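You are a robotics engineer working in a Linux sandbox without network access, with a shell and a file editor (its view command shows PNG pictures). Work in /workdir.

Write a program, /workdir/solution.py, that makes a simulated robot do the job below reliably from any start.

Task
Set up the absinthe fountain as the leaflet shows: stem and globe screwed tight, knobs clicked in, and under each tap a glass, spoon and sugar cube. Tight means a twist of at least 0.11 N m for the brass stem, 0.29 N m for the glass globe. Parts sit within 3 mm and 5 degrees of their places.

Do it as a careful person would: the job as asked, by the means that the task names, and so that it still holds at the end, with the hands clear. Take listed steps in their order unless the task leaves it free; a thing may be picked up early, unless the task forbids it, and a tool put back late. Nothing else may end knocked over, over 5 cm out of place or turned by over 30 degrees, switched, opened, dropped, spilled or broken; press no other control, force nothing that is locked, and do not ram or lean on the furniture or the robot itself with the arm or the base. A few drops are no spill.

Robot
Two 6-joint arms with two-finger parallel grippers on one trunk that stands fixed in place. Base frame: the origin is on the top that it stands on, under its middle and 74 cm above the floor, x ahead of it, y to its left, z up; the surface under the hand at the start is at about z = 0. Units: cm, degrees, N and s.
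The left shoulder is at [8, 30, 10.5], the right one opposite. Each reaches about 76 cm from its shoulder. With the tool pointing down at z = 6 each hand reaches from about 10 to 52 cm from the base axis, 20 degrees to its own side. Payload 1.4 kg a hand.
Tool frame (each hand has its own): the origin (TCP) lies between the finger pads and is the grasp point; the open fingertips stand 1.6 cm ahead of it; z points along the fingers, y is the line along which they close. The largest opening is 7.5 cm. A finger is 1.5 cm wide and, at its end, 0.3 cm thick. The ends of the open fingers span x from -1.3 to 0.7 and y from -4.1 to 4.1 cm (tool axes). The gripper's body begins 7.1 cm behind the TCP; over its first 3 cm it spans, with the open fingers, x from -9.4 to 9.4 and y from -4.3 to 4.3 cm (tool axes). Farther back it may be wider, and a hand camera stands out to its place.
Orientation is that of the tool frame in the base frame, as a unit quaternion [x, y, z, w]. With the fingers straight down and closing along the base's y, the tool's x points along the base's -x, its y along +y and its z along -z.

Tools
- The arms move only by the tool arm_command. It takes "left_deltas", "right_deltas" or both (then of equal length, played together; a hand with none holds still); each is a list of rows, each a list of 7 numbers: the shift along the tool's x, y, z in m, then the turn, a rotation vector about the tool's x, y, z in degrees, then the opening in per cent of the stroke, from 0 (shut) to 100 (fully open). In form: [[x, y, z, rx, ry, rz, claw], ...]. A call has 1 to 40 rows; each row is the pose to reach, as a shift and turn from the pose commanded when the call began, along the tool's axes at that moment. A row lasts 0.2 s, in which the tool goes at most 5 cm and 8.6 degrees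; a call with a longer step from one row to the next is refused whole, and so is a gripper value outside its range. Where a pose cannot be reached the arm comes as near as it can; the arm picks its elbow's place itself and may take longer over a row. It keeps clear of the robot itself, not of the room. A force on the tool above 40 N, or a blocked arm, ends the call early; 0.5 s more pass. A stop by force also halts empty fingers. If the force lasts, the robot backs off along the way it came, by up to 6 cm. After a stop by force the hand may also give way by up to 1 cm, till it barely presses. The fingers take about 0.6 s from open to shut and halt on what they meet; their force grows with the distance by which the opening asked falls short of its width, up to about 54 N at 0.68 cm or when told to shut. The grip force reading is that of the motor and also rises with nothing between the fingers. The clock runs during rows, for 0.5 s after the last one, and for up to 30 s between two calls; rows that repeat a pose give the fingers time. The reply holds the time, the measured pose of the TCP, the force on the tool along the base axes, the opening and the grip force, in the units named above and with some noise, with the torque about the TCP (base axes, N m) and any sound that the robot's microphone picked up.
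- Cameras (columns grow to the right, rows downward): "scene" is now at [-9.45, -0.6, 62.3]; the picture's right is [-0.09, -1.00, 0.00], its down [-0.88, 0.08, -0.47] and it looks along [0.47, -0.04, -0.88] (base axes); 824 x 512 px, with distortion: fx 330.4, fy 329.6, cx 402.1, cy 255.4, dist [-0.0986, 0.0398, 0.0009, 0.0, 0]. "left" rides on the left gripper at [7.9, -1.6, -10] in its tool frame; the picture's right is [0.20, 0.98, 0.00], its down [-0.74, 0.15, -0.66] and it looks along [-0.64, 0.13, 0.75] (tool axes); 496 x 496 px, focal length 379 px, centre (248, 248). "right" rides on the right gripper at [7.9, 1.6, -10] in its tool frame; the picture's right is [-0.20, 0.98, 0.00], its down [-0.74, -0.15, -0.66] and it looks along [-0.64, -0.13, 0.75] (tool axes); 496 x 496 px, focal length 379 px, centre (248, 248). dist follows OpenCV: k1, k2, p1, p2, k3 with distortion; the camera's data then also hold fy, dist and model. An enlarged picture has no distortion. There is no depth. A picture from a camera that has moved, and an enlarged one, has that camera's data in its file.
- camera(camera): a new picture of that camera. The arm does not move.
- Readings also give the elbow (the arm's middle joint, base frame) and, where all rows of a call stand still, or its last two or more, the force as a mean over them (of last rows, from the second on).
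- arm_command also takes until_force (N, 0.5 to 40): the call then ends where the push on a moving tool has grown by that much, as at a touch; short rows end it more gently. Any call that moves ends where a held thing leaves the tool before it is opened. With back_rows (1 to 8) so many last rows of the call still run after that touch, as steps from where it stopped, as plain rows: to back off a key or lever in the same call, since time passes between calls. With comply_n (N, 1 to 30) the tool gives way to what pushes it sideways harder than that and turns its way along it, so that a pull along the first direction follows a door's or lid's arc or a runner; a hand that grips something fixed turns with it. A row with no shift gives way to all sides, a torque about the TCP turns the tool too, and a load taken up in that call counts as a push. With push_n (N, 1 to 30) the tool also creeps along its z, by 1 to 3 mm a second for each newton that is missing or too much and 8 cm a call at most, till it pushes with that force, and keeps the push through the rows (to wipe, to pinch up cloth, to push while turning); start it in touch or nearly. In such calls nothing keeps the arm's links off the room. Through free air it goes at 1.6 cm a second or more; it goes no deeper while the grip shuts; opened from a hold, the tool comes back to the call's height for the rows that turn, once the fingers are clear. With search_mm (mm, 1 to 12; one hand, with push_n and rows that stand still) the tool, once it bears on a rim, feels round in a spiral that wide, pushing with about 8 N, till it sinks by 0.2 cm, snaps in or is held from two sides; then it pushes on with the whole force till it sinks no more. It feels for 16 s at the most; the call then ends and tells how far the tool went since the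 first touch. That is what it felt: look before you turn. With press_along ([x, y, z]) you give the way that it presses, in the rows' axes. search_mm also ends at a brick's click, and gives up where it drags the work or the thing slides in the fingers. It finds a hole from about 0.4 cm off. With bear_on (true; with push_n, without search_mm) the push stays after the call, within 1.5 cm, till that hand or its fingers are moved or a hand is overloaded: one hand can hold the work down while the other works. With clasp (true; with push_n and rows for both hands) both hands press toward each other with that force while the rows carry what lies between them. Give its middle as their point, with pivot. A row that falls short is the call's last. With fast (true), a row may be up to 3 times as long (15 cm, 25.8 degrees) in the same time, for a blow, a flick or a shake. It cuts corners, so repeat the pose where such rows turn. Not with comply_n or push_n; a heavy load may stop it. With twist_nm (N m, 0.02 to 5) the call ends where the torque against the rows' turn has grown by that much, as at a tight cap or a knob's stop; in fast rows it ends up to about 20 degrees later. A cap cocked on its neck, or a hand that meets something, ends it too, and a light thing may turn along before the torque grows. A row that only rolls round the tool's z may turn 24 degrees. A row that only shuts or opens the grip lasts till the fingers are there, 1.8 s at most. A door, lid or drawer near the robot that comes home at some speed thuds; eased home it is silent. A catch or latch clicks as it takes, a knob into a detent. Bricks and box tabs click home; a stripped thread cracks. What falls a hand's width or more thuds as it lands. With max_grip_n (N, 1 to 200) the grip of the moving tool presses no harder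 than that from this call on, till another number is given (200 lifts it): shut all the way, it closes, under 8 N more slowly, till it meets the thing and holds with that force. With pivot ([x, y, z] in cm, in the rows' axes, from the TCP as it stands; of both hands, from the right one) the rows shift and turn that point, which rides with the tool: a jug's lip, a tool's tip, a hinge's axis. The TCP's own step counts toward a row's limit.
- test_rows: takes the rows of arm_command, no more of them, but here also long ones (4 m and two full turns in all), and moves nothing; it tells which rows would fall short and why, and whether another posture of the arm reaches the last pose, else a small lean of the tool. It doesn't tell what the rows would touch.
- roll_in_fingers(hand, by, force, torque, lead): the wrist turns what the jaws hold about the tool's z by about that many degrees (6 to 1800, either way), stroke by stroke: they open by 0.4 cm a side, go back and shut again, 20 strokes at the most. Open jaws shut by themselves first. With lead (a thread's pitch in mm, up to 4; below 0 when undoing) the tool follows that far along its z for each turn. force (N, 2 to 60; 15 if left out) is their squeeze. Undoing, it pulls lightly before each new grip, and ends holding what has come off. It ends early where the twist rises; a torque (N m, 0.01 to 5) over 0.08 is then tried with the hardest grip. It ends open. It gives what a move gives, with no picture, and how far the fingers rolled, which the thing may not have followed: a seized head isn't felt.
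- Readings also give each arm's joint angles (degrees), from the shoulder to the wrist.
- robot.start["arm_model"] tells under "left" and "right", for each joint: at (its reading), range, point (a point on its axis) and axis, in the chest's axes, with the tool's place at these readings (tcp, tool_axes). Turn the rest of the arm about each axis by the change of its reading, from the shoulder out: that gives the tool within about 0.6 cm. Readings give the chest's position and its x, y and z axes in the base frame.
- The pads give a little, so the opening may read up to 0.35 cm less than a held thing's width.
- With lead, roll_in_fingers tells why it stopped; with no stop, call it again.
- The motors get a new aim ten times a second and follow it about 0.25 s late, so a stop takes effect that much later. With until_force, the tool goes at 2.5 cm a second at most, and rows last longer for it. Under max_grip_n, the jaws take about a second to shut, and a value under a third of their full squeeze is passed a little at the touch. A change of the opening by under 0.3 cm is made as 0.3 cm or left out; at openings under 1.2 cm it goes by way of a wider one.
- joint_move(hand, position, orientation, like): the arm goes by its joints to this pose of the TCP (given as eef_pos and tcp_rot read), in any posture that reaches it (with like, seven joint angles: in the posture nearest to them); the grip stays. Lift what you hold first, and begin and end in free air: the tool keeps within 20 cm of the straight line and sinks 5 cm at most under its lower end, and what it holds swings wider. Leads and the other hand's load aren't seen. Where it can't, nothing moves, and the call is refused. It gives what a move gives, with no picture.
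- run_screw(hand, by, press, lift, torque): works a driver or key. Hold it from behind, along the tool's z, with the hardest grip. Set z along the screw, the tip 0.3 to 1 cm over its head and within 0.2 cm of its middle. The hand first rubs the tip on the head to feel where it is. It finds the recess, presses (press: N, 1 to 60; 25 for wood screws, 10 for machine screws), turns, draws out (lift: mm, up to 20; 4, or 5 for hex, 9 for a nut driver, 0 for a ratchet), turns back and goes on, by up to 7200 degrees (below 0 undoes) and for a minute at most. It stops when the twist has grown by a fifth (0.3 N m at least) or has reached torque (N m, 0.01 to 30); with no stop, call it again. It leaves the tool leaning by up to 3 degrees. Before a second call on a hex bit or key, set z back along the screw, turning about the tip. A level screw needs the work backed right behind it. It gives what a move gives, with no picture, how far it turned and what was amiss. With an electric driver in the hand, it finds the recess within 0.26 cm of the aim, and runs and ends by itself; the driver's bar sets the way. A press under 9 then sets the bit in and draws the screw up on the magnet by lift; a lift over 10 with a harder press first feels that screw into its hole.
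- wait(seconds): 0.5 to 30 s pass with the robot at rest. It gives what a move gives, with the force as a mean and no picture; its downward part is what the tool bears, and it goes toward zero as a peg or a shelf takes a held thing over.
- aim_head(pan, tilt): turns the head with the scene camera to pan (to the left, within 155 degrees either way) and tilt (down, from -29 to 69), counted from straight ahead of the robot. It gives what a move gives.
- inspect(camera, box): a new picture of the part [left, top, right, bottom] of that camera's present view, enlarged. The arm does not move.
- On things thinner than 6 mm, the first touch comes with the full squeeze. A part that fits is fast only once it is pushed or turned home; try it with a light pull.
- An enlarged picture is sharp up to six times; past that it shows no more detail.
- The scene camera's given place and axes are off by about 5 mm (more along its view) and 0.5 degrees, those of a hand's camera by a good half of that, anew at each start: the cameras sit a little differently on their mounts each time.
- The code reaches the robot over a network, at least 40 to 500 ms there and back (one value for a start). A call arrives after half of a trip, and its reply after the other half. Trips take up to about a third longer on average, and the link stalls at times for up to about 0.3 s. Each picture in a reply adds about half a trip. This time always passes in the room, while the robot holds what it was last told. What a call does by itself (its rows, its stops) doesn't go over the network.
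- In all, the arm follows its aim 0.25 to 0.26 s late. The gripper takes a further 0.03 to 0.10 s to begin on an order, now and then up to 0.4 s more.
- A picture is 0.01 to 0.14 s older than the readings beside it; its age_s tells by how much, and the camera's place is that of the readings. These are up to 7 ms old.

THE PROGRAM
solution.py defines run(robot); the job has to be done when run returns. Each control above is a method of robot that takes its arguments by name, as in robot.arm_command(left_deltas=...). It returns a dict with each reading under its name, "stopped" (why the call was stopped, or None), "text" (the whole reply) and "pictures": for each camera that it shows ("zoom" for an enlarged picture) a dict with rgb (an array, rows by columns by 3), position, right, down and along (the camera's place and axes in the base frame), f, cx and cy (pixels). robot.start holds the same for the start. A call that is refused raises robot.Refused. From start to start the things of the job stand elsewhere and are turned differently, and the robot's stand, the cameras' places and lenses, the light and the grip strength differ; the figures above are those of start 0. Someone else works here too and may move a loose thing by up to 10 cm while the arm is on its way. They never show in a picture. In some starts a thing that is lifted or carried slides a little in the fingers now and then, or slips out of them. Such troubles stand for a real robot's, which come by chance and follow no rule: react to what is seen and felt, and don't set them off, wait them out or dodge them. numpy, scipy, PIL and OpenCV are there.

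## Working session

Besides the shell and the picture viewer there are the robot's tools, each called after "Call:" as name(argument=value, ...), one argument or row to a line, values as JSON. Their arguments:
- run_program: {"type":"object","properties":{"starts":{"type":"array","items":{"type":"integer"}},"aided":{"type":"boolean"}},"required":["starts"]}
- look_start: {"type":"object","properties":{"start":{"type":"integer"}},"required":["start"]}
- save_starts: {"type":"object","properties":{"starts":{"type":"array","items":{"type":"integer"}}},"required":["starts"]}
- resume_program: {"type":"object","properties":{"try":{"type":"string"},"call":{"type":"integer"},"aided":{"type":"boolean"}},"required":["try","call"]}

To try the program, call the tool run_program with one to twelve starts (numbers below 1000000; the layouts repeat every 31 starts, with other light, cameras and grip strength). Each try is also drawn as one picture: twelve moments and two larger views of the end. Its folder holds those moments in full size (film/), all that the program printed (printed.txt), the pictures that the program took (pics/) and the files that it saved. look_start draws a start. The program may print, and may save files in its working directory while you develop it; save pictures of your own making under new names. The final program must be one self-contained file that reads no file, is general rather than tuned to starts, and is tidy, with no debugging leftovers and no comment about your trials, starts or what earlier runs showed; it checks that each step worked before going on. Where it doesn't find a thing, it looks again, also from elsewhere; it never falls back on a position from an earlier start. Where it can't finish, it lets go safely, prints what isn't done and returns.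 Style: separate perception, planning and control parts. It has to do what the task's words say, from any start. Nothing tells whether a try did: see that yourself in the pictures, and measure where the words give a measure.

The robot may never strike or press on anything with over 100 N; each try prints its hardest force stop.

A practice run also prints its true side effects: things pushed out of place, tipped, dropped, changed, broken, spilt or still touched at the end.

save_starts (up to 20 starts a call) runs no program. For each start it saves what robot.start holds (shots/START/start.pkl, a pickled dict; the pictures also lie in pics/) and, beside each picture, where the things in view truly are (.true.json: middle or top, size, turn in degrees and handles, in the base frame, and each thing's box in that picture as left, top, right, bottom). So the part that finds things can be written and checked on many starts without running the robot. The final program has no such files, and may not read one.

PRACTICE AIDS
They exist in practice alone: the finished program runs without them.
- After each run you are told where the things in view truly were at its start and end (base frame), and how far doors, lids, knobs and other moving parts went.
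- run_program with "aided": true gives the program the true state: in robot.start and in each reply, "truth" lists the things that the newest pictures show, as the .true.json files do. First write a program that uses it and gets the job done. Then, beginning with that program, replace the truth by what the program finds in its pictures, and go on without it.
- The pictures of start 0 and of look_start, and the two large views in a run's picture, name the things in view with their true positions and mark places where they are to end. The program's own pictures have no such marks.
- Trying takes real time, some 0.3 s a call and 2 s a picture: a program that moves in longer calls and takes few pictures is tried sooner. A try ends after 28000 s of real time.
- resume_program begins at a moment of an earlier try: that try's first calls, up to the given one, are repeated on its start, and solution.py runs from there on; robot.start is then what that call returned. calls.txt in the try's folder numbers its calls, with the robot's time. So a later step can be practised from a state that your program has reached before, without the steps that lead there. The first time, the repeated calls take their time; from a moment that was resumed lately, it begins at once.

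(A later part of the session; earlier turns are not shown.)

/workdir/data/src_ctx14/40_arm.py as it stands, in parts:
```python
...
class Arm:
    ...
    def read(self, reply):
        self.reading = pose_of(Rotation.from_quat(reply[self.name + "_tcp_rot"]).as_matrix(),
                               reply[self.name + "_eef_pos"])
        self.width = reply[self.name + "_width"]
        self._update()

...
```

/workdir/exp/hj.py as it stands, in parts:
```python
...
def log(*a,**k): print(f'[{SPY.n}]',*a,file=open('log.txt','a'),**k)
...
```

```bash
cd /workdir && cat src/55_hands.py
```

```text
# ------------------------------------------------------------------------------------------------
# Control: looking, taking, carrying and letting go
# ------------------------------------------------------------------------------------------------

FINGER_PLAY = 0.09   # both fingers together may stand this far to one side


def slip(arm, down, across, turn):
    """Covariance of the held thing's pose if it may have slid between the pads, down and across, and turned."""
    up, skew = arm.present()[2, :3], turn * (0.04 if arm.grip.flat else 0.3)
    pads = inverse(arm.held.frame.pose) @ rot_y(math.degrees(math.atan2(up[0], up[2])))
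    return scatter((across, FINGER_PLAY, down, skew, turn, skew), pads)


def far_apart(postures, count):
    """Some of the postures: a middling one, then each as far from those before as can be."""
    chosen = []
    for _ in range(min(count, len(postures))):
        apart = [norm(postures - q) for q in chosen] or [-norm(postures - postures.mean(0))]
        chosen.append(postures[np.min(apart, 0).argmax()])
    return chosen


class Hands:
    """Moves things about, steered by the cameras."""

    def __init__(self, rig, planner, scout):
        self.rig, self.planner, self.scout = rig, planner, scout
        self.things, self.base = scout.things, scout.base
        self.calibrated, self.vouched = set(), set()   # arms; things that were found again in the same place

    # Looking

    def views(self, arm, points):
        """New views of some points: the head's, enlarged round them, and the hand's."""
        rig = self.rig
        rig.face(points.mean(0))
        views = [rig.head_view(rig.head_frame(), points), rig.hand_view(arm)]
        return [view for view in views if view]

    def look(self, arm, wanted, views):
        """Fits the wanted things, and with them the hand's true pose, to the views."""
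        arm.loosen()
        arm.lens.reset(spread=(0.02, 0.05))
        fit = Fit([(view, thing) for view in views for thing in wanted], self.things)
        arm.learn()
        arm.lens.reset(arm.lens.expected)
        for frame in fit.frames:
            if any(thing.frame.rides_on(frame) for thing in wanted) and frame is not arm.frame:
                frame.reset(spread=frame.posterior + 0.002 * frame.covariance)
        return fit

    def calibrate(self, arm):
        """Finds the hand camera's place from the fingers, and the arm's errors from views of a landmark."""
        landmark, q = self.planner.landmark(arm)
        if landmark.frame.parent is None and landmark is not self.base:
            stand(landmark, landmark.pose, 0.3, 3)
        fingers, misses = [], 0
        for posture in far_apart(q, 5):
            self.travel(arm, posture, opening=OPENING)
            arm.lens.reset(arm.lens.pose, (0.3, 0.25))
            view = self.rig.hand_view(arm)
            view.blockers = [arm.palm]
            if Fit([(view, arm.fingers())]).traces:
                fingers.append(to_twist(inverse(arm.mount) @ arm.lens.pose))
            arm.lens.reset(arm.mount @ from_twist(np.median(fingers or [np.zeros(6)], 0)))
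            view.blockers += [arm.fingers()] + self.rig.other(arm).body()
            fit = self.look(arm, [landmark], [view] if landmark is self.base else self.views(arm, landmark.corners()))
            misses += not fit.traces
            if misses == 2:
                raise Lost(landmark)
        self.calibrated.add(arm)

    def look_in_hand(self, arm, guides=(), points=None):
        """Finds how the held thing sits in the fingers, among the things that guide it.

        The hand's view alone first tells whether it has slid; for the clear globe one view is too little.
        """
        thing, frame = arm.held, arm.held.frame
        if arm.width < arm.grip.width / 2:
            raise Lost(thing)
        views = self.views(arm, thing.corners() if points is None else points)
        settling, sliding = slip(arm, 0.08, 0.04, 1.2), slip(arm, 0.3, 0.15, 5)
        frame.reset(arm.seat[0], arm.seat[1] + settling)
        if thing.kind != "globe" and (Fit([(views[-1], thing)], self.things).support(thing) < 0.55
                                      or gap(frame.pose, arm.seat[0])[0] > 0.3):
            fitted = frame.pose
            revise(views[-1:], thing, self.things, sliding)
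            if frame.pose is not fitted or gap(frame.pose, arm.seat[0])[0] > 0.3:
                arm.seat = frame.pose, sliding / 2
        frame.reset(arm.seat[0], arm.seat[1] + settling)
        self.look(arm, [*guides, thing], views)
        for guide in guides:
            self.confirm(guide, views, 0.4 if guide is self.base else 0.25)
        fitted = frame.pose
        borne, seen = revise(views, thing, self.things, sliding)
        if frame.pose is not fitted or not guides:
            arm.seat = frame.pose, frame.covariance
        if borne < 0.3 and seen > 1:
            raise Setback(f"the {thing.kind} is not seen in the hand")

    def measure(self, thing):
        """Measures a thing on the table from two sides. Returns how well the hand's views bear it out."""
        arm, postures = self.planner.vantage(thing.middle, thing)
        self.bring_out(arm)
        stand(thing, thing.pose, 2, 8)
        by_head, by_hand = [], []
        for posture in far_apart(postures[:15], 2):
            self.travel(arm, posture, opening=OPENING)
            *by_head, view = self.views(arm, thing.corners())
            self.look(arm, [thing], by_head + [view])
            by_hand.append(view.detach())
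        if thing.kind == "globe":
            turn_over(by_hand + by_head, thing, self.things)
        revise(by_hand + by_head, thing, self.things, askew(thing))
        borne, seen = agreement(by_hand, thing, self.things)
        return borne if seen > 0.3 else 1

    def close_views(self, thing, guides):
        """Enlarged views of a part on the fountain from two sides, by a hand's camera."""
        arm, postures = self.planner.vantage(thing.middle, thing)
        self.bring_out(arm)
        views = []
        for posture in far_apart(postures, 2):
            self.travel(arm, posture, opening=OPENING)
            self.look(arm, guides, [self.rig.hand_view(arm)])
            views += [view.detach() for view in [self.rig.hand_view(arm, thing.corners(), 4)] if view]
        return views

    def confirm(self, thing, views, least=0.4):
        """Makes sure that views which take in a thing show it where it is thought to be."""
        borne, seen = agreement(views, thing, self.things)
        if seen > 0.25 and borne < least:
            raise Lost(thing)

    # Moving

    def travel(self, arm, goal, level=False, opening=None, pace=1.0):
        """Goes to a posture by a clear way; `level` keeps the held thing upright where it can."""
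        load = upright = None
        widths = np.linspace(arm.width, arm.width if opening is None else opening, 3)
        if arm.held:
            load = apply(arm.held.frame.pose, arm.held.shape.skin)
            upright = arm.held.frame.pose[:3, 2] if level else None
        search = functools.partial(self.planner.space(arm, arm.held, False).path, arm.q, goal, widths, load)
        legs = search(upright) or (search() if level else None)
        if legs is None:
            arm.snags.append(goal)
            raise Setback(f"the {arm.name} arm has no clear way")
        self.rig.follow(arm, legs, pace, 3, opening)

    def park(self, arm):
        if norm(arm.q - PARKED) > 8:
            self.travel(arm, PARKED)

    def bring_out(self, arm):
        """Makes an arm ready to work."""
        self.park(self.rig.other(arm))
        if arm not in self.calibrated:
            self.calibrate(arm)

    def rise(self, arm, height):
        """Lifts the hand straight up by this much, or as far as that leads into the clear."""
        q = arm.solve(shift(0, 0, np.arange(0, height + 0.1, 0.5)) @ arm.present())
        load = arm.held and apply(arm.held.frame.pose, arm.held.shape.skin)
        gaps = self.planner.space(arm, arm.held, False).clearance(q, arm.width, load)
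        free = np.append(gaps >= min(gaps[0] - 0.3, 1), False).argmin()
        if free > 1 and arm.room(q[1]) > 0:
            self.rig.follow(arm, [q[:free]], 0.3)

    def reach(self, thing, hold, guides=()):
        """Brings the open fingers round a thing."""
        arm, grip, grasp = hold
        self.travel(arm, arm.solve(thing.pose @ grasp @ shift(0, 0, -grip.back)), opening=grip.opening)
        arm.grip = grip
        views = self.views(arm, thing.corners())
        if guides:
            self.look(arm, [*guides, thing], views)
            self.confirm(self.base, views)
            self.confirm(thing, views, 0.3)
        else:
            stand(thing, thing.pose, 0.4, 5)
            if self.look(arm, [thing], views).support(thing) < 0.5 and thing not in self.vouched:
                raise Lost(thing)
            self.vouched.discard(thing)
        self.rig.glide(arm, thing.pose @ grasp @ shift(0, 0, -grip.back / 2))
        arm.engaged = True
        self.rig.glide(arm, thing.pose @ grasp, 0.25, 0.1)
        if grip.press:
            self.rig.glide(arm, thing.pose @ grasp @ shift(0, 0, grip.press), 0.15)

    def shut_on(self, thing, hold):
        arm, grip, _ = hold
        self.rig.grip(arm, 0, grip.force)
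        if not -0.6 < arm.width - grip.width < 0.42:
            raise Lost(thing)

    def take(self, thing, hold, lift=LIFT + 0.4, guides=()):
        """Takes a thing and lifts it."""
        arm = hold.arm
        self.reach(thing, hold, guides)
        self.shut_on(thing, hold)
        arm.held, arm.source = thing, thing.pose
        skew = 0 if hold.grip.flat else 1
        miss = to_twist(inverse(arm.present()) @ thing.pose @ hold.grasp) * [1, 0, 1, skew, 1, skew]
        thing.frame.parent = arm.frame
        thing.frame.reset(from_twist(miss) @ inverse(hold.grasp))
        arm.seat = thing.frame.pose, slip(arm, 0.13, 0.13, 1.5 if thing.kind == "globe" else 3)
        self.rig.glide(arm, shift(0, 0, lift) @ arm.present(), within=0.4)
        self.look_in_hand(arm)

    def carry(self, arm, goal):
        """Carries the held thing to above the handiest of a goal's poses, and returns that one."""
        thing = arm.held
        grasp = inverse(thing.frame.pose)
        costs = self.planner.goal_costs(self.planner.space(arm, thing), arm.grip, goal, grasp[None], True)[0]
        if np.isinf(costs).all():
            raise Setback(f"the {thing.kind} cannot be put in place as it is held")
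        goal = goal.only(costs.argmin())
        level = thing.kind in ("glass", "globe") and lean(thing.pose) < 20
        self.travel(arm, arm.solve(shift(0, 0, goal.lift) @ goal.pose @ grasp), level, pace=0.7)
        return goal

    def line_up(self, arm, goal, height, guides, within=0.08):
        """Brings the held thing to this height straight above its goal, as the cameras show it."""
        thing = arm.held
        for attempt in range(8):
            points = np.vstack([thing.corners(), apply(goal.pose, thing.shape.corners)])
            self.look_in_hand(arm, guides, points)
            aim = shift(0, 0, height) @ goal.pose
            miss = norm((thing.position - aim[:3, 3]) * [1, 1, 0.3])
            if miss < within * (1 + attempt / 5) and gap(thing.pose, aim)[1] < 1.2 + attempt / 8:
                return
            self.rig.glide(arm, aim @ inverse(thing.frame.pose), 0.25, 0.06)
        raise Setback(f"the {thing.kind} could not be lined up")

    def lower(self, arm, goal, height):
        self.rig.glide(arm, shift(0, 0, height) @ goal.pose @ inverse(arm.held.frame.pose), 0.15, 0.08)

    def height_over(self, arm, goal):
        return arm.held.position[2] - goal.pose[2, 3]

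    def feel_in(self, arm, goal, rim, enough):
        """Lowers the held thing into a close fit, circling under a light push wherever it catches."""
        seat = goal.pose @ inverse(arm.held.frame.pose)
        self.rig.glide(arm, shift(0, 0, rim - 0.15) @ seat, 0.15)
        angles, radius, lead = np.linspace(0, 4 * np.pi, 17)[1:], 0.1, 0
        while radius < 0.6:
            before = self.height_over(arm, goal)
            if before < enough:
                return self.rig.relax(arm)
            radii = radius * np.minimum(np.minimum(angles, angles[-1] - angles) / 2, 1)
            heights = np.maximum(before - lead * angles / angles[-1], 0)
            postures = arm.solve(shift(radii * np.cos(angles), radii * np.sin(angles), heights) @ seat)
            self.rig.rows(arm, arm.pressing(postures, arm.held.position, 2), touching=True)
            sunk = before - self.height_over(arm, goal)
            radius, lead = (0.06, min(2 * sunk, 0.6)) if sunk > 0.07 else (radius + 0.12, 0)
            if sunk > 0.07 and before - sunk < rim - 0.25:
                seat = shift(0, 0, sunk - before) @ arm.present()
        raise Setback(f"the {arm.held.kind} did not go in")

    def let_go(self, arm, pose=None):
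        """Opens the fingers and draws the hand back. What it held is taken to rest at `pose`."""
        if arm.held:
            stand(arm.held, arm.held.pose if pose is None else pose, 0.25, 4)
        opening = min(OPENING, max(arm.grip.opening, arm.width + 0.8 * (arm.opening == 0)))
        self.rig.rows(arm, [self.rig.aim(arm)] * 3, np.linspace(arm.width, opening, 4)[1:])
        arm.held = None
        q = arm.solve(arm.present() @ shift(0, 0, -np.linspace(0, arm.grip.back + 0.3, 10)))
        self.rig.follow(arm, [q[:max(2, np.append(arm.room(q) > -1, False).argmin())]], 0.3)
        arm.engaged = False

    def abandon(self, arm):
        """Lowers the held thing onto whatever is under it, and lets go."""
        q = arm.solve(shift(0, 0, -np.arange(0, 40, 0.3)) @ arm.present())
        load = apply(arm.held.frame.pose, arm.held.shape.skin)
        free = np.append(self.planner.space(arm, arm.held, False).clearance(q, arm.width, load) > 0.1, False).argmin()
        if free > 1:
            self.rig.follow(arm, [q[:free]], 0.3)
        self.let_go(arm)

    def set_down(self, arm, goal, guides=(), height=0.03):
        """Lowers the held thing onto its goal and lets go."""
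        self.line_up(arm, goal, 0.7, guides, 0.08 if guides else 0.4)
        self.lower(arm, goal, height)
        self.let_go(arm, goal.pose)

    def bring(self, thing, goal):
        """Carries a thing to above its goal, setting it down and taking it anew where that is needed."""
        for _ in range(12):
            arm = next((arm for arm in self.rig.arms if arm.held is thing), None)
            if arm is None:
                self.scout.keep_watch()
            route = self.planner.route(thing, goal) or self.planner.imagine(caution=-1).route(thing, goal)
            if route is None:
                break
            if arm:
                where = self.carry(arm, route.first_stop)
                if route.first_stop is goal:
                    return arm, where
                self.set_down(arm, where)
                arm.mishaps.append(arm.q)
            else:
                ready = route.hold.arm in self.calibrated
                self.bring_out(route.hold.arm)
                if ready:
                    self.take(thing, route.hold)
        raise Setback(f"no way was found to bring the {thing.kind} to its place")

    def hold_on(self, things):
        """The handiest hold on one of some things that stay about where they are, its arm made ready."""
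        options = [(*self.planner.hold(thing, GRIPS[thing.kind][0]), thing) for thing in things]
        _, hold, thing = min(options, key=lambda option: option[0])
        if hold is None:
            raise Setback(f"the {thing.kind} cannot be reached")
        self.bring_out(hold.arm)
        return thing, hold

    def swing(self, crossarm, knobs, guides):
        """Takes the crossarm by a knob and swings it in line with the base."""
        knob, hold = self.hold_on(knobs)
        arm, base = hold.arm, self.base
        crossarm.frame.reset(spread=FREEDOM["crossarm"])
        self.reach(knob, hold, guides)
        self.rig.grip(arm, 0, 15)
        for _ in range(5):
            crossarm.frame.reset(spread=scatter((0.02, 0.02, 0.02, 0.1, 0.1, 1)))
            self.look(arm, guides, self.views(arm, crossarm.corners()))
            back = rot_z(-heading(crossarm.frame.pose[:3, 0]))
            if gap(back, np.eye(4))[1] < 0.4:
                break
            self.rig.glide(arm, base.pose @ back @ inverse(base.pose) @ arm.present(), 0.15, 0.05)
            crossarm.frame.reset(back @ crossarm.frame.pose, FREEDOM["crossarm"])
        self.let_go(arm)
        return arm

    def click(self, knob, guides):
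        """Pushes a knob home, harder and harder till it snaps."""
        hold = self.planner.push(knob)
        if hold is None:
            raise Setback("the knob cannot be pushed")
        rig, arm, hover = self.rig, hold.arm, HOVER * (hold.grip is PUSH)
        self.bring_out(arm)
        self.reach(knob, hold, guides)
        touch = shift(0, 0, -hover) @ knob.pose @ hold.grasp
        if hover:
            rig.glide(arm, touch, 0.15)
        else:
            self.shut_on(knob, hold)
        q, snaps = arm.solve(touch), rig.snaps
        for force in range(8, 37, 4):
            if rig.snaps == snaps:
                rig.ease(arm, arm.pressing(q, knob.position, force))
        rig.ease(arm, q)
        if hover:
            rig.glide(arm, shift(0, 0, 2 * hover) @ touch, 0.15)
        self.let_go(arm)
        return arm

    def screw(self, thing, torque, guides):
        """Turns a part down its thread stroke by stroke, till it holds against this torque."""
        hold, span = self.planner.stroke(thing)
        if hold is None:
            raise Setback(f"the {thing.kind} cannot be turned")
        rig, arm = self.rig, hold.arm
        self.bring_out(arm)
        self.reach(thing, hold, guides)
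        stroke = arm.solve(thing.pose @ rot_z(-np.linspace(0, span, span // 5 + 1)) @ hold.grasp)
        seated = False
        for _ in range(5 * 360 // span):
            self.shut_on(thing, hold)
            if not seated:
                seated = rig.rows(arm, list(stroke[1:]), touching=True, twist_nm=0.08)["stopped"]
            elif self.tighten(thing, hold, span, torque):
                self.let_go(arm)
                return arm
            else:
                seated = False
            back = stroke[norm(stroke - arm.q).argmin()::-1]
            rig.grip(arm, hold.grip.opening)
            rig.rows(arm, [*back, back[-1], back[-1]], touching=True)
        raise Setback(f"the {thing.kind} did not come tight")

    def tighten(self, thing, hold, span, torque):
        """Twists a gripped part harder and harder, without pushing it aside, till the wrist reads this torque."""
        arm, _, grasp = hold
        axis, readings = apply(thing.pose, grasp[2, 3] * UP), [0]
        for twist in np.arange(0.3, 3.5, 0.1):
            angle = -heading((inverse(thing.pose) @ arm.present() @ inverse(grasp))[:3, 0])
            q = arm.solve(thing.pose @ rot_z(-angle) @ grasp)
            if angle > span or min(readings[-2:]) >= torque:
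                break
            readings.append(self.rig.ease(arm, arm.pressing(q, axis, 5, twist))[arm.name + "_torque"][2])
        self.rig.ease(arm, arm.pressing(q, axis, 0, 0.2))
        return min(readings[-2:]) >= torque
```

```bash
cd /workdir && cat src/60_job.py
```

```text
# ------------------------------------------------------------------------------------------------
# The job
# ------------------------------------------------------------------------------------------------

PATIENCE = 16   # setbacks at one place before giving up; half as many once its part is in it
STAGINGS = 4    # rounds of moving parts to where they can be reached


class Job:
    """Follows the leaflet, checks each step, and goes back to whatever is not right."""

    def __init__(self, robot):
        self.rig = Rig(robot)
        self.scout = Scout(self.rig)
        self.base, self.things = self.scout.base, self.scout.things
        self.planner = Planner(self.rig.arms, self.things, self.rig.head_pose[:3, 3])
        self.hands = Hands(self.rig, self.planner, self.scout)
        self.places, self.last_seen = leaflet_places(), {}
        self.stagings, self.snaps_before = STAGINGS, {}

    def run(self):
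        """A part that is in its place but cannot be put quite right does not hold up the later steps."""
        setbacks, misfits = collections.Counter(), collections.Counter()
        while True:
            place = next((place for place in self.places
                          if not place.done and not (place.thing and misfits[place] >= PATIENCE / 2)), None)
            if setbacks[place] >= PATIENCE:
                break
            try:
                self.find_all(place)
                if place:
                    self.fill(place)
                elif self.finish():
                    break
            except Setback as setback:
                print(f"Setback: {setback}")
                setbacks[place] += 1
                misfits[place] += bool(place and place.thing)
                self.recover(setback, setbacks[place] % 2 == 0)
        self.wind_up()

    # Finding

    def find_all(self, place):
        """Makes sure that the parts are known, at least those for this place."""
        if self.base not in self.things:
            self.scout.find_base()
            for sight in self.scout.survey():
                self.scout.gather(sight, LEAST)
            self.last_seen = dict.fromkeys(self.scout.missing(), self.base.position)
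            if not self.last_seen:
                self.planner.mark_out()
        self.follow_base()
        if any(arm.held for arm in self.rig.arms):
            return
        if self.last_seen or (place and place.kind in self.scout.missing()):
            self.look_again()
        if place and not place.thing and not self.loose(place.kind):
            raise Setback(f"no {place.kind} was found")

    def clear_view(self):
        for arm in self.rig.arms:
            self.hands.rise(arm, 8 * (norm(arm.q - PARKED) > 8))
            self.hands.park(arm)

    def follow_base(self):
        """Finds the base again if it is lost."""
        if "base" in self.last_seen:
            if not self.scout.follow_base(14):
                self.clear_view()
                if not self.scout.follow_base(30):
                    raise Setback("the base was not found")
            del self.last_seen["base"]

    def look_again(self):
        """Looks for missing parts near where they were, and then farther afield.

        A tall one may stand close by a hand, so the hands are first taken away.
        """
        scout, places = self.scout, self.last_seen
        tall = any(kind in TALL for kind in scout.missing())
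        if not tall:
            self.search_near(places)
        if scout.missing():
            self.clear_view()
            self.planner.fences += [STANDING] * tall
            self.search_near(places)
            self.search_afield(list(places.values()))
        self.planner.mark_out()
        self.last_seen = {}
        scout.fruitless = scout.fruitless + 1 if scout.missing() else 0
        if scout.fruitless:
            scout.phantoms.clear()
        self.hands.vouched = {thing for kind, spot in places.items() for thing in scout.all(kind)
                              if norm(thing.middle - spot) < 0.8}

    def search_near(self, places):
        for kind, spot in places.items():
            if kind in self.scout.missing():
                self.rig.face(spot)
                self.search(self.scout.head_sight(self.rig.pan), around(spot, 15))

    def search_afield(self, spots):
        """Looks all round with the head, then from above with the hands, beginning at some spots."""
        scout, hands = self.scout, self.hands
        for sight in scout.survey() if scout.missing() else ():
            self.search(sight, REACH)
        spots = [spot * [1, 1, 0] for spot in spots]
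        spots += list(scout.blind_spots(spots[0] if spots else self.base.position)[:14])
        for spot in itertools.takewhile(lambda _: scout.missing(), spots):
            arm, postures = self.planner.vantage(spot)
            for posture in far_apart(postures, scout.fruitless % 4 + 1)[-1:]:
                hands.bring_out(arm)
                hands.travel(arm, posture, opening=OPENING)
                self.search(scout.hand_sight(arm), around(spot, 22))

    def search(self, sight, area):
        """Takes in the missing parts that a sight shows, lying any way, if a close look bears them out."""
        scout, known = self.scout, list(self.things)
        scout.gather(sight, scout.missing(), area, True)
        for thing in [thing for thing in self.things if thing not in known and thing.kind in PARTS]:
            if self.hands.measure(thing) < 0.4 - 0.05 * scout.fruitless:
                scout.strike_off(thing)

    def loose(self, kind):
        return [thing for thing in self.scout.all(kind) if all(place.thing is not thing for place in self.places)]

    def guides(self, place):
        """What the cameras go by near a place: the base, the stem and what the part rests on."""
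        near = dict.fromkeys([self.places[0], place.under])
        return [self.base] + [other.thing for other in near if other and other is not place and other.thing]

    # The steps

    def fill(self, place):
        """Does what is still to do at a place, or at a like one that is better done first."""
        arm = None
        if place.thing is None:
            free = [other for other in self.places if other.kind == place.kind and other.thing is None]
            held = [arm.held for arm in self.rig.arms if arm.held]
            if held and held[0].kind != place.kind:
                return self.put_aside(held[0])
            if self.stagings and not held:
                self.stage()
            _, thing, place, *_ = rehearse(self.planner, self.base, held or self.loose(place.kind), free)
            self.snaps_before[place] = self.rig.snaps
            arm = self.insert(thing, place)
        elif place.kind not in (*SCREWED, "knob"):
            arm = self.adjust(place)
        if place.kind in SCREWED:
            arm = self.hands.screw(place.thing, SCREWED[place.kind], self.guides(place))
            place.seat(place.thing, self.base)
        elif place.kind == "knob":
            if self.rig.snaps == self.snaps_before[place]:
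                arm = self.hands.click(place.thing, self.guides(place))
            if self.rig.snaps == self.snaps_before[place]:
                raise Setback("the knob has not clicked")
            place.seat(place.thing, self.base)
        place.done = True
        for each in self.rig.arms:
            each.snags, each.mishaps = [], []
        self.review(arm)
        if not place.done:
            raise Setback(f"the {place.kind} is not quite in its place")

    def stage(self):
        """Moves the parts that would be out of reach when their turn comes."""
        while self.stagings:
            self.stagings -= 1
            free = [place for place in self.places if place.thing is None]
            things = [thing for kind in PARTS for thing in self.loose(kind)]
            moves = 0
            for thing, spots in hemmed_in(self.planner, self.base, things, free):
                if self.planner.route(thing, spots):
                    self.hands.set_down(*self.hands.bring(thing, spots))
                    moves += 1
            self.stagings *= moves > 0

    def insert(self, thing, place):
        """Brings a part to its place and leaves it there, not yet turned or pushed home."""
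        hands, guides = self.hands, self.guides(place)
        arm, goal = hands.bring(thing, place.goal(self.base))
        if place.kind in SCREWED:
            hands.line_up(arm, goal, 1.15, guides)
            hands.feel_in(arm, goal, 0.75, 0.25)
        elif place.kind == "crossarm":
            hands.line_up(arm, goal, 4.5, guides)
            hands.lower(arm, goal, 3.3)
            hands.feel_in(arm, goal, 3.0, 0.15)
        elif place.kind == "knob":
            place.under.thing.frame.reset(spread=FREEDOM["crossarm"])
            hands.line_up(arm, goal, 1.7, guides, 0.05)
            for height in (1.2, 0.7, 0.2):
                hands.lower(arm, goal, height)
        else:
            hands.line_up(arm, goal, 1.1 if place.kind == "lid" else 0.7, guides)
            hands.lower(arm, goal, 0.03 if place.kind == "glass" else 0.1)
        try:
            hands.let_go(arm)
        finally:
            if not arm.held:
                place.seat(thing, self.base, 0.15 * (place.kind in (*SCREWED, "knob")))
        return arm

    def adjust(self, place):
        """Puts right a part that is nearly in its place. Swinging the crossarm may loosen the globe."""
        hands, thing, guides = self.hands, place.thing, self.guides(place)
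        knobs = [other.thing for other in self.places if other.kind == "knob" and other.done]
        if place.kind == "crossarm" and knobs:
            for other in self.places:
                other.done &= other.kind != "globe"
            return hands.swing(thing, knobs, guides + [thing])
        hold, goal = hands.hold_on([thing])[1], place.goal(self.base)
        goal = goal.only(np.argmin([gap(thing.pose, pose)[1] for pose in goal.poses]))
        try:
            hands.take(thing, hold, 0.6, guides)
            hands.set_down(hold.arm, goal, guides, 0.1)
        finally:
            if hold.arm.held:
                place.thing = None
            elif thing.frame.parent is None:
                place.seat(thing, self.base)
        return hold.arm

    def put_aside(self, thing):
        stops = self.planner.stops(thing, Goal(thing.pose))[0][:100]
        self.hands.set_down(*self.hands.bring(thing, Goal(stops[:, None] @ TURNS[thing.kind])))

    # Checking

    def review(self, arm=None):
        """Measures the base and the parts on it anew, and notes which are not in their places."""
        rig, base = self.rig, self.base
        filled = [place for place in self.places if place.thing]
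        parts = [place.thing for place in filled]
        rig.face(base.position)
        frame = rig.head_frame()
        views = [rig.head_view(frame, np.vstack([thing.corners() for thing in [base] + parts]))]
        views += [rig.hand_view(arm)] if arm else []
        stand(base, base.pose, 0.3, 2)
        for place in filled:
            place.thing.frame.reset(spread=scatter(FREEDOM[place.kind]) / 6)
        self.hands.look(arm or rig.arms[0], [base] + parts, views)
        self.scout.fix_base()
        self.hands.confirm(base, views)
        doubtful = []
        for place in filled:
            frame = place.thing.frame
            before = frame.pose, frame.covariance
            borne, seen = revise(views, place.thing, self.things, scatter(FREEDOM[place.kind]))
            if (borne < 0.35 and seen > 0.6) or not place.is_right(base, self.places):
                doubtful.append(place)
                frame.reset(*before)
        for place in doubtful:
            self.examine(place)

    def examine(self, place):
        """Settles by a close look whether a part is in its place."""
        thing, spread = place.thing, scatter(FREEDOM[place.kind])
        others = [self.base] + [other.thing for other in self.places if other.thing and other is not place]
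        views = self.hands.close_views(thing, others)
        thing.frame.reset(spread=spread / 3)
        Fit([(view, part) for part in others + [thing] for view in views], self.things)
        borne, seen = revise(views, thing, self.things, spread)
        if borne < 0.3 and seen > 0.6:
            self.forget(thing)
        place.done = place.done and place.is_right(self.base, self.places)

    def finish(self):
        """Whether a last look, with the hands out of the way, finds nothing new to put right."""
        done = [place for place in self.places if place.done]
        for arm in self.rig.arms:
            self.hands.park(arm)
        self.review()
        return all(place.done for place in done)

    # Setbacks

    def recover(self, setback, afresh):
        """Gets the hands clear after a setback, forgets what is not where it was, and looks for harm done.

        To begin afresh, what is held is put down.
        """
        hands, lost = self.hands, setback.thing if isinstance(setback, Lost) else None
        doubtful = [place for place in self.places if lost and place.thing is lost]
        jolted = any(arm.snags or arm.held for arm in self.rig.arms)
        try:
            for arm in self.rig.arms:
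                arm.mishaps.append(arm.q)
                if arm.held and (arm.held is lost or arm.width < arm.grip.width / 2):
                    lost, arm.held = arm.held, None
                    doubtful = [place for place in self.places if place.thing is None and place.kind == lost.kind
                                and norm(self.base.pose @ place.pose[:, 3] - lost.pose[:, 3]) < 1.5]
                    for place in doubtful:
                        place.seat(lost, self.base)
            if lost in self.things and not doubtful:
                self.forget(lost)
            for arm in self.rig.arms:
                self.rig.relax(arm)
                if arm.engaged and not arm.held:
                    hands.let_go(arm)
                elif arm.held or (arm.snags and norm(arm.q - PARKED) > 8):
                    hands.rise(arm, 3)
            self.follow_base()
            for arm in self.rig.arms:
                if arm.held:
                    hands.look_in_hand(arm)
                    if afresh or doubtful:
                        self.put_aside(arm.held)
            for place in doubtful:
                self.examine(place)
            if jolted and self.base in self.things and not any(arm.held for arm in self.rig.arms):
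                self.review()
        except Setback as further:
            print(f"Setback: {further}")

    def forget(self, thing):
        self.stagings = STAGINGS
        self.last_seen[thing.kind] = thing.middle
        if thing is not self.base:
            self.scout.strike_off(thing)
        for place in self.places:
            if place.thing is thing:
                place.thing, place.done = None, False

    def wind_up(self):
        """Lets go safely, takes the hands away and says what is not done."""
        for arm in self.rig.arms:
            with contextlib.suppress(Setback):
                if arm.held:
                    self.put_aside(arm.held)
            with contextlib.suppress(Setback):
                if arm.held:
                    self.hands.abandon(arm)
                elif arm.engaged:
                    self.hands.let_go(arm)
            with contextlib.suppress(Setback):
                self.hands.park(arm)
        undone = [place.kind for place in self.places if not place.done]
        print("Not done: " + ", ".join(undone) if undone else "The fountain is set up.")


def run(robot):
    job = Job(robot)
    job.rig.park_both()
    job.run()
```

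```bash
cd /workdir && cat dev.py exp/hj.py exp/ed.py exp/s1.py; cat py lg.sh; ls runs | tail -12; cp -r src data/src_ctx15
```

```text
"""development helpers: load the sources into one namespace"""
import glob, pickle, time, os, sys
import numpy as np
np.set_printoptions(precision=2,suppress=True,linewidth=200)
for _f in sorted(glob.glob('/workdir/src/[0-9]*.py')):
    exec(compile(open(_f).read(),_f,'exec'),globals())
from PIL import Image
from mont import mont
KIND={'marble base':'base','brass stem':'stem','brass crossarm':'crossarm','green tap knob':'knob','absinthe glass':'glass','glass globe':'globe','brass lid':'lid','slotted spoon':'spoon','sugar cube':'cube'}
def draw(view,things,others=(),scale=1,color=None):
    im=cv2.resize(view.rgb,None,fx=scale,fy=scale,interpolation=cv2.INTER_CUBIC)
    for th in things:
        t=Trace(view,th,list(others)+list(things),400)
        if not len(t): continue
        for p,r in zip(view.project(t.points())[0]*scale-.5,t.rim):
            cv2.circle(im,(int(p[0]*16),int(p[1]*16)),12,color or ((0,255,255) if r else (255,0,255)),-1,cv2.LINE_AA,4)
    return im
def true_pose(t):
    k=KIND[t['name']]; c=np.array(t['centre'],float)
    if k in('stem','knob'): return None
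    T=shift(c[0],c[1],c[2]-t['size'][2]/2 if t['foot_top_z'][0]>.2 else 0)@rot_z(t['yaw'])
    return T@shift(0,2.38,0) if k=='spoon' else T
import types; _m=types.ModuleType('sol'); sys.modules['sol']=_m
for _n,_v in list(globals().items()):
    if isinstance(_v,type): setattr(_m,_v.__name__,_v)
def crash(run,name='crash'): return pickle.load(open(f'/workdir/runs/{run}/{name}.pkl','rb'))[1]
def ck(run,name): return pickle.load(open(f'/workdir/runs/{run}/ck/{name}.pkl','rb'))[1]

# ---- development harness ----
import pickle,os,time,sys,traceback,types
np.set_printoptions(precision=2,suppress=True,linewidth=200)
KIND={'marble base':'base','brass stem':'stem','brass crossarm':'crossarm','green tap knob':'knob','absinthe glass':'glass','glass globe':'globe','brass lid':'lid','slotted spoon':'spoon','sugar cube':'cube'}
def log(*a,**k): print(f'[{SPY.n}]',*a,file=open('log.txt','a'),**k)
def say(*a): print(f'[{SPY.n}]',*a); log(*a)
class Spy:
    def __init__(s,robot): s.r=robot; s.start=robot.start; s.Refused=robot.Refused; s.n=0; s.truth=[]; s.last=robot.start; s.head=[]; s.base=None
    def __getattr__(s,name):
        if name.startswith('__'): raise AttributeError(name)
        def f(**k):
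            s.n+=1; r=getattr(s.r,name)(**k); s.last=r
            if r.get('truth'):
                s.truth=r['truth']
                if k.get('camera')=='scene': s.head=r['truth']
                s.base=next((np.array(t['centre']) for t in s.truth if 'marble' in t['name']),s.base)
            if r.get('stopped'): log('stopped:',r['stopped'])
            x=[l for l in r.get('text','').split('\n') if l and not l.startswith(('left_','right_','left joints','right joints','stops so','chest','head','time','stopped'))]
            if x and name=='arm_command': log('NOTE',x)
            return r
        return f
def draw(view,things,others=()):
    im=view.rgb.copy()
    for th in things:
        t=Trace(view,th,list(others)+list(things),300)
        if len(t):
            for p,r in zip(view.project(t.points())[0]-.5,t.rim): cv2.circle(im,(int(p[0]*16),int(p[1]*16)),11,(0,255,255) if r else (255,0,255),-1,cv2.LINE_AA,4)
    return im
_Fit=Fit; SPY=None; JOB=None
class Fit(_Fit):
    quiet=False
    def __init__(s,pairs,others=(),*a,**k):
        before={id(t):t.pose for _,t in pairs}; t0=time.process_time()
        super().__init__(pairs,others,*a,**k)
        if SPY is None or Fit.quiet or not pairs: return
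        views=list({id(v):v for v,_ in pairs}.values()); os.makedirs('fits',exist_ok=True)
        if not os.path.exists(f'fits/{SPY.n:04d}.jpg'):
            ims=[draw(v,[t for w,t in pairs if w is v],s.others) for v in views[:3]]; h=max(i.shape[0] for i in ims)
            cv2.imwrite(f'fits/{SPY.n:04d}.jpg',np.hstack([np.pad(i,((0,h-i.shape[0]),(0,0),(0,0))) for i in ims])[...,::-1],[1,80])
        things=list({id(t):t for _,t in pairs}.values())
        log(f'   fit {time.process_time()-t0:.1f}s',*[f"{t.kind} {'/'.join('%.2f'%s.support(t,v) for v in views)} mv {gap(before[id(t)],t.pose)[0]:.2f},{gap(before[id(t)],t.pose)[1]:.1f};" for t in things],*[f'tool {to_twist(inverse(a.frame.expected)@a.frame.pose)*[1,1,1,57,57,57]}' for a in JOB.rig.arms if a.frame in s.frames])
_agreement=agreement
def agreement(views,thing,others):
    r=_agreement(views,thing,others); log(f'      agree {thing.kind} {r[0]:.2f} seen {r[1]:.2f}'); return r
_revise=revise
def revise(views,thing,others,spread):
    p0=thing.pose; tr=truth_of(thing)
    if tr is not None and thing in others:
        os.makedirs('smp',exist_ok=True); keep=[(v.rgb,v._blurred,v._slopes) for v in views]
        for v in views: v.rgb,v._blurred,v._slopes=cv2.imencode('.jpg',v.rgb,[1,96,cv2.IMWRITE_JPEG_SAMPLING_FACTOR,cv2.IMWRITE_JPEG_SAMPLING_FACTOR_444])[1],{},{}
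        class P(pickle.Pickler):
            def persistent_id(s,o): return next((k for k,v in SHAPES.items() if v is o),None) if isinstance(o,Shape) else None
        P(open(f'smp/{SPY.n:04d}_{others.index(thing):02d}_{thing.kind}.pkl','wb')).dump((views,thing,others,spread,tr,held(thing)))
        for v,k in zip(views,keep): v.rgb,v._blurred,v._slopes=k
    was,Fit.quiet=Fit.quiet,True; r=_revise(views,thing,others,spread); Fit.quiet=was; g=gap(p0,thing.pose)
    if held(thing) or g[0]>0 or r[0]<0.5: log(f'    revise {thing.kind} {r[0]:.2f} seen {r[1]:.2f}',f'MOVED {g[0]:.2f},{g[1]:.1f}' if g[0]>0 else '',f'est-true {thing.middle-tr}' if tr is not None else '',*[f'w {a.width}' for a in JOB.rig.arms if a.held is thing])
    return r
def held(thing): return any(a.held is thing for a in JOB.rig.arms)
def truth_of(thing):
    c=[np.array(t['centre']) for t in SPY.truth+SPY.head if KIND.get(t['name'])==thing.kind and norm(t['centre']-thing.middle)<2.5]
    if not c or SPY.base is None: return None
    return c[0]+(JOB.base.position-SPY.base)*[1,1,0]
def wrap_method(cls,name,before=None,after=None):
    old=getattr(cls,name)
    def f(s,*a,**k):
        if before: before(s,*a,**k)
        r=old(s,*a,**k)
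        if after: after(s,r,*a,**k)
        return r
    setattr(cls,name,f)
def brief(x):
    if isinstance(x,Thing): return f'{x.kind}{x.middle.round(1)}'
    if isinstance(x,Arm): return x.name
    if isinstance(x,Hold): return f'{x.arm.name} tilt {180-lean(x.grasp):.0f} at {x.grasp[:3,3].round(1)}'
    if isinstance(x,(int,float)): return f'{x:.2f}'
    if isinstance(x,Goal): return f'goal{x.pose[:3,3].round(1)}'
    return ''
for _n in 'measure abandon close_views calibrate reach take carry line_up lower feel_in let_go set_down swing click screw tighten park rise'.split():
    wrap_method(Hands,_n,lambda s,*a,_n=_n,**k: log(_n,*map(brief,a)))
def _ease(s,r,arm,q,*a,**k): log('      ease F',r.get(arm.name+'_mean force',r[arm.name+'_contact_force']),'M',r[arm.name+'_torque'],'tcp',arm.present()[:3,3],'yaw %.1f'%heading(arm.present()[:3,1]))
wrap_method(Rig,'ease',None,_ease)
def _q(s,*a,**k): Fit.quiet=True
def _ex(s,r,thing,known,any_way): Fit.quiet=False; log(f'   cand {thing.kind} {r:.2f}',thing.middle.round(1))
wrap_method(Sight,'examine',_q,_ex)
def save(name):
    os.makedirs('ck',exist_ok=True); r=JOB.rig.robot; JOB.rig.robot=None; pickle.dump((SPY.n,JOB),open(f'ck/{name}.pkl','wb')); JOB.rig.robot=r
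def _start(s,place): save(f'{SPY.n:04d}'); log('== PLACE',place and place.kind,f'cpu {time.process_time():.0f}')
wrap_method(Job,'find_all',_start)
wrap_method(Job,'look_again',lambda s: say('look again',s.scout.missing()),lambda s,r: say('still missing',s.scout.missing()))
def true_errors():
    b=[t for t in SPY.head if 'marble' in t['name']]
    if not b: return {}
    b=b[0]; yaw=b['yaw']+180*round(wrap(heading(JOB.base.pose[:3,0])-b['yaw'])/180); B=shift(*b['centre'][:2],0)@rot_z(yaw); out={}
    for p in JOB.places:
        want=apply(p.pose,SHAPES[p.kind].bounds.mean(0)*[0,1,1]); c=[(norm(apply(inverse(B),t['centre'])-want),i,t) for i,t in enumerate(SPY.head) if KIND.get(t['name'])==p.kind]
        if p.thing and c:
            t=min(c)[2]; out[p]=f"{(apply(inverse(B),t['centre'])-want).round(2)}"+(f"{wrap(t['yaw']-yaw,90):.1f}" if len(TURNS[p.kind])<5 else '')+f"t{t['tilt']:.0f}"
    return out
def _rev(s,r,arm=None):
    tr=true_errors(); L=[]
    for p in s.places:
        if p.thing:
            c,P=p.carrier(s.base); m=SHAPES[p.kind].bounds.mean(0); d=apply(inverse(s.base.pose),apply(p.thing.pose,m))-apply(p.pose,m)
            L.append(f"{p.kind}{'' if p.done else '!'} {d.round(2)}{p.error(s.base)[1]:.1f}"+(f' TRUE {tr[p]}' if p in tr else ''))
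    log('REVIEW',*L,sep='\n        ')
wrap_method(Job,'review',None,_rev)
wrap_method(Job,'examine',lambda s,p: say('examine',p.kind),lambda s,r,p: say('  ->',p.done,p.thing and np.round(p.error(s.base),2),true_errors().get(p)))
wrap_method(Hands,'shut_on',None,lambda s,r,t,h: log('   width',h.arm.width))
wrap_method(Job,'fill',None,lambda s,r,p: print(f'{p.kind}@{SPY.n}',end=' '))
def _rec(s,e,*a):
    tb=e.__traceback__; w=[]
    while tb: w+=[tb.tb_frame.f_code.co_name]*(tb.tb_frame.f_code.co_name!='f'); tb=tb.tb_next
    say('  ^ at','>'.join(w[1:])); log('SETBACK',e); save(f'{SPY.n:04d}x')
wrap_method(Job,'recover',_rec)
_m=types.ModuleType('sol'); sys.modules['sol']=_m
for _n,_v in list(globals().items()):
    if isinstance(_v,type) and _v.__module__==__name__: _v.__module__='sol'; setattr(_m,_v.__name__,_v)
def run(robot):
    global SPY,JOB
    SPY=Spy(robot); t0=time.time()
    try:
        if robot.start['time_s']>0:
            SPY.n,JOB=pickle.load(open('/workdir/runs/'+open('/workdir/resume.txt').read().strip(),'rb')); JOB.rig.robot=SPY; JOB.rig._note(robot.start)
        else:
            JOB=Job(SPY); JOB.rig.park_both()
        JOB.run()
    except Exception as e:
        print('CRASH',''.join(traceback.format_exc().splitlines(True)[-7:])); log(traceback.format_exc()); save('crash')
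    print(f'\nEND calls {SPY.n} real {time.time()-t0:.0f}s cpu {time.process_time():.0f}s sim {SPY.last.get("time_s")}')
_rows0=Rig.rows
def _rows(s,arm,postures,openings=None,touching=False,**k):
    free=arm.aim is None and not touching; q0=arm.q; r=_rows0(s,arm,postures,openings,touching,**k)
    if free:
        pickle.dump((SPY.n,arm.name,arm.held and arm.held.kind,arm.held and apply(arm.held.frame.pose,arm.held.shape.bounds.mean(0)),q0,np.array(postures),arm.q,r[arm.name+'_contact_force']),open('moves.pkl','ab'))
        off=arm.present()[:3,3]-arm.tool(postures[-1])[:3,3]
        if norm(off)>1: log('      OFF',off,'dq',(arm.q-postures[-1]).round(1),arm.held and arm.held.kind)
    return r
Rig.rows=_rows
def sub(path, old, new, count=1):
    p='/workdir/src/'+path if not path.startswith('/') else path
    s=open(p).read()
    assert s.count(old)==count, (path, s.count(old), old[:80])
    open(p,'w').write(s.replace(old,new))
def between(path, a, b, new):
    p='/workdir/src/'+path if not path.startswith('/') else path
    s=open(p).read()
    assert s.count(a)==1, (path,s.count(a),a)
    i=s.index(a); j=s.index(b,i+1) if b else len(s)
    open(p,'w').write(s[:i]+new+s[j:])
from why import *
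for run,c in (('061_start104','0328'),('049_start11',None)):
    if c is None: continue
    J=ck(run,c); print([ (t.kind,t.middle.round(1)) for t in J.things]); arm=J.rig.arms[1]; print(arm.error)
    for sp in J.scout.all('spoon'):
        print('spoon',sp.middle,heading(sp.pose[:3,1])); g=GRIPS['spoon'][0]; space=J.planner.space(arm,sp)
        print(pose_costs(space,g,sp.pose@g.poses,LIFT).ravel()); print([ (round(180-lean(p)),round(heading(p[:3,0]))) for p in g.poses[:,0]])
        why(space,g,sp.pose@g.poses,LIFT,5)
        for p in J.places:
            if p.kind=='spoon':
                print(' place',(J.base.pose@p.pose)[:3,3],heading((J.base.pose@p.pose)[:3,1]),J.planner.goal_costs(space,g,p.goal(J.base),g.poses[:,0]).ravel())
#!/bin/bash
PYTHONPATH=$PYTHONPATH:/workdir:/workdir/exp exec python "$@"
#!/bin/bash
# lg.sh run from to [pattern to drop]
awk -v a=$2 -v b=$3 '{ if (match($0,/^\[[0-9]+\]/)) n=substr($0,2,RLENGTH-2)+0; if (n>=a && n<=b) print }' runs/$1/log.txt | grep -v -E "${4:-cand|agree}" | cut -c1-${W:-200}
060_start93
060_start94
060_start95
060_start96
060_start97
060_start98
061_start100
061_start101
061_start102
061_start103
061_start104
061_start99
```

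View /workdir/runs/061_start100/fits/0352.jpg

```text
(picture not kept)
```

```bash
cd /workdir && cat > exp/bm.py <<'E'
import glob,re
rows=[]
for f in sorted(glob.glob('runs/05[5-9]_*/log.txt')+glob.glob('runs/06*/log.txt')):
    L=open(f).read().split('\n'); place=None
    for i,l in enumerate(L):
        m=re.match(r'\[\d+\] == PLACE (\w+)',l)
        if m: place=m.group(1)
        m=re.match(r'\[(\d+)\]\s+fit \S+ base (\S+) mv ([\d.]+),([\d.]+);',l)
        if m and (float(m.group(3))>0.1 or float(m.group(4))>0.4) and place:
            nxt=[x for x in L[i+1:i+3] if 'agree base' in x]
            rows.append((f.split('/')[1],m.group(1),place,m.group(2),m.group(3),m.group(4),nxt[0].split('base')[1] if nxt else ''))
for r in rows:
    if '/' in r[3]: print(*r)
E
python exp/bm.py | tail -50
```

```text
056_start22 309 spoon 0.75/0.79 0.66 0.3  0.75 seen 0.37
056_start22 328 cube 0.00/0.88 0.05 0.7  0.53 seen 0.44
056_start22 350 cube 0.76/0.86 0.47 0.2  0.73 seen 1.05
056_start48 789 globe 0.82/0.00 0.22 1.0  0.82 seen 0.77
058_start55 179 stem 0.75/0.84 0.19 0.7  0.79 seen 1.16
061_start100 181 stem 0.81/0.81 0.11 0.2  0.82 seen 1.07
061_start100 352 spoon 0.70/0.76 0.82 0.4  0.76 seen 0.41
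061_start100 398 spoon 0.69/0.81 0.18 0.4  0.79 seen 0.45
061_start103 307 spoon 0.83/0.78 0.63 0.1  0.80 seen 0.31
061_start103 395 spoon 0.75/0.82 0.39 0.2  0.68 seen 1.24
```

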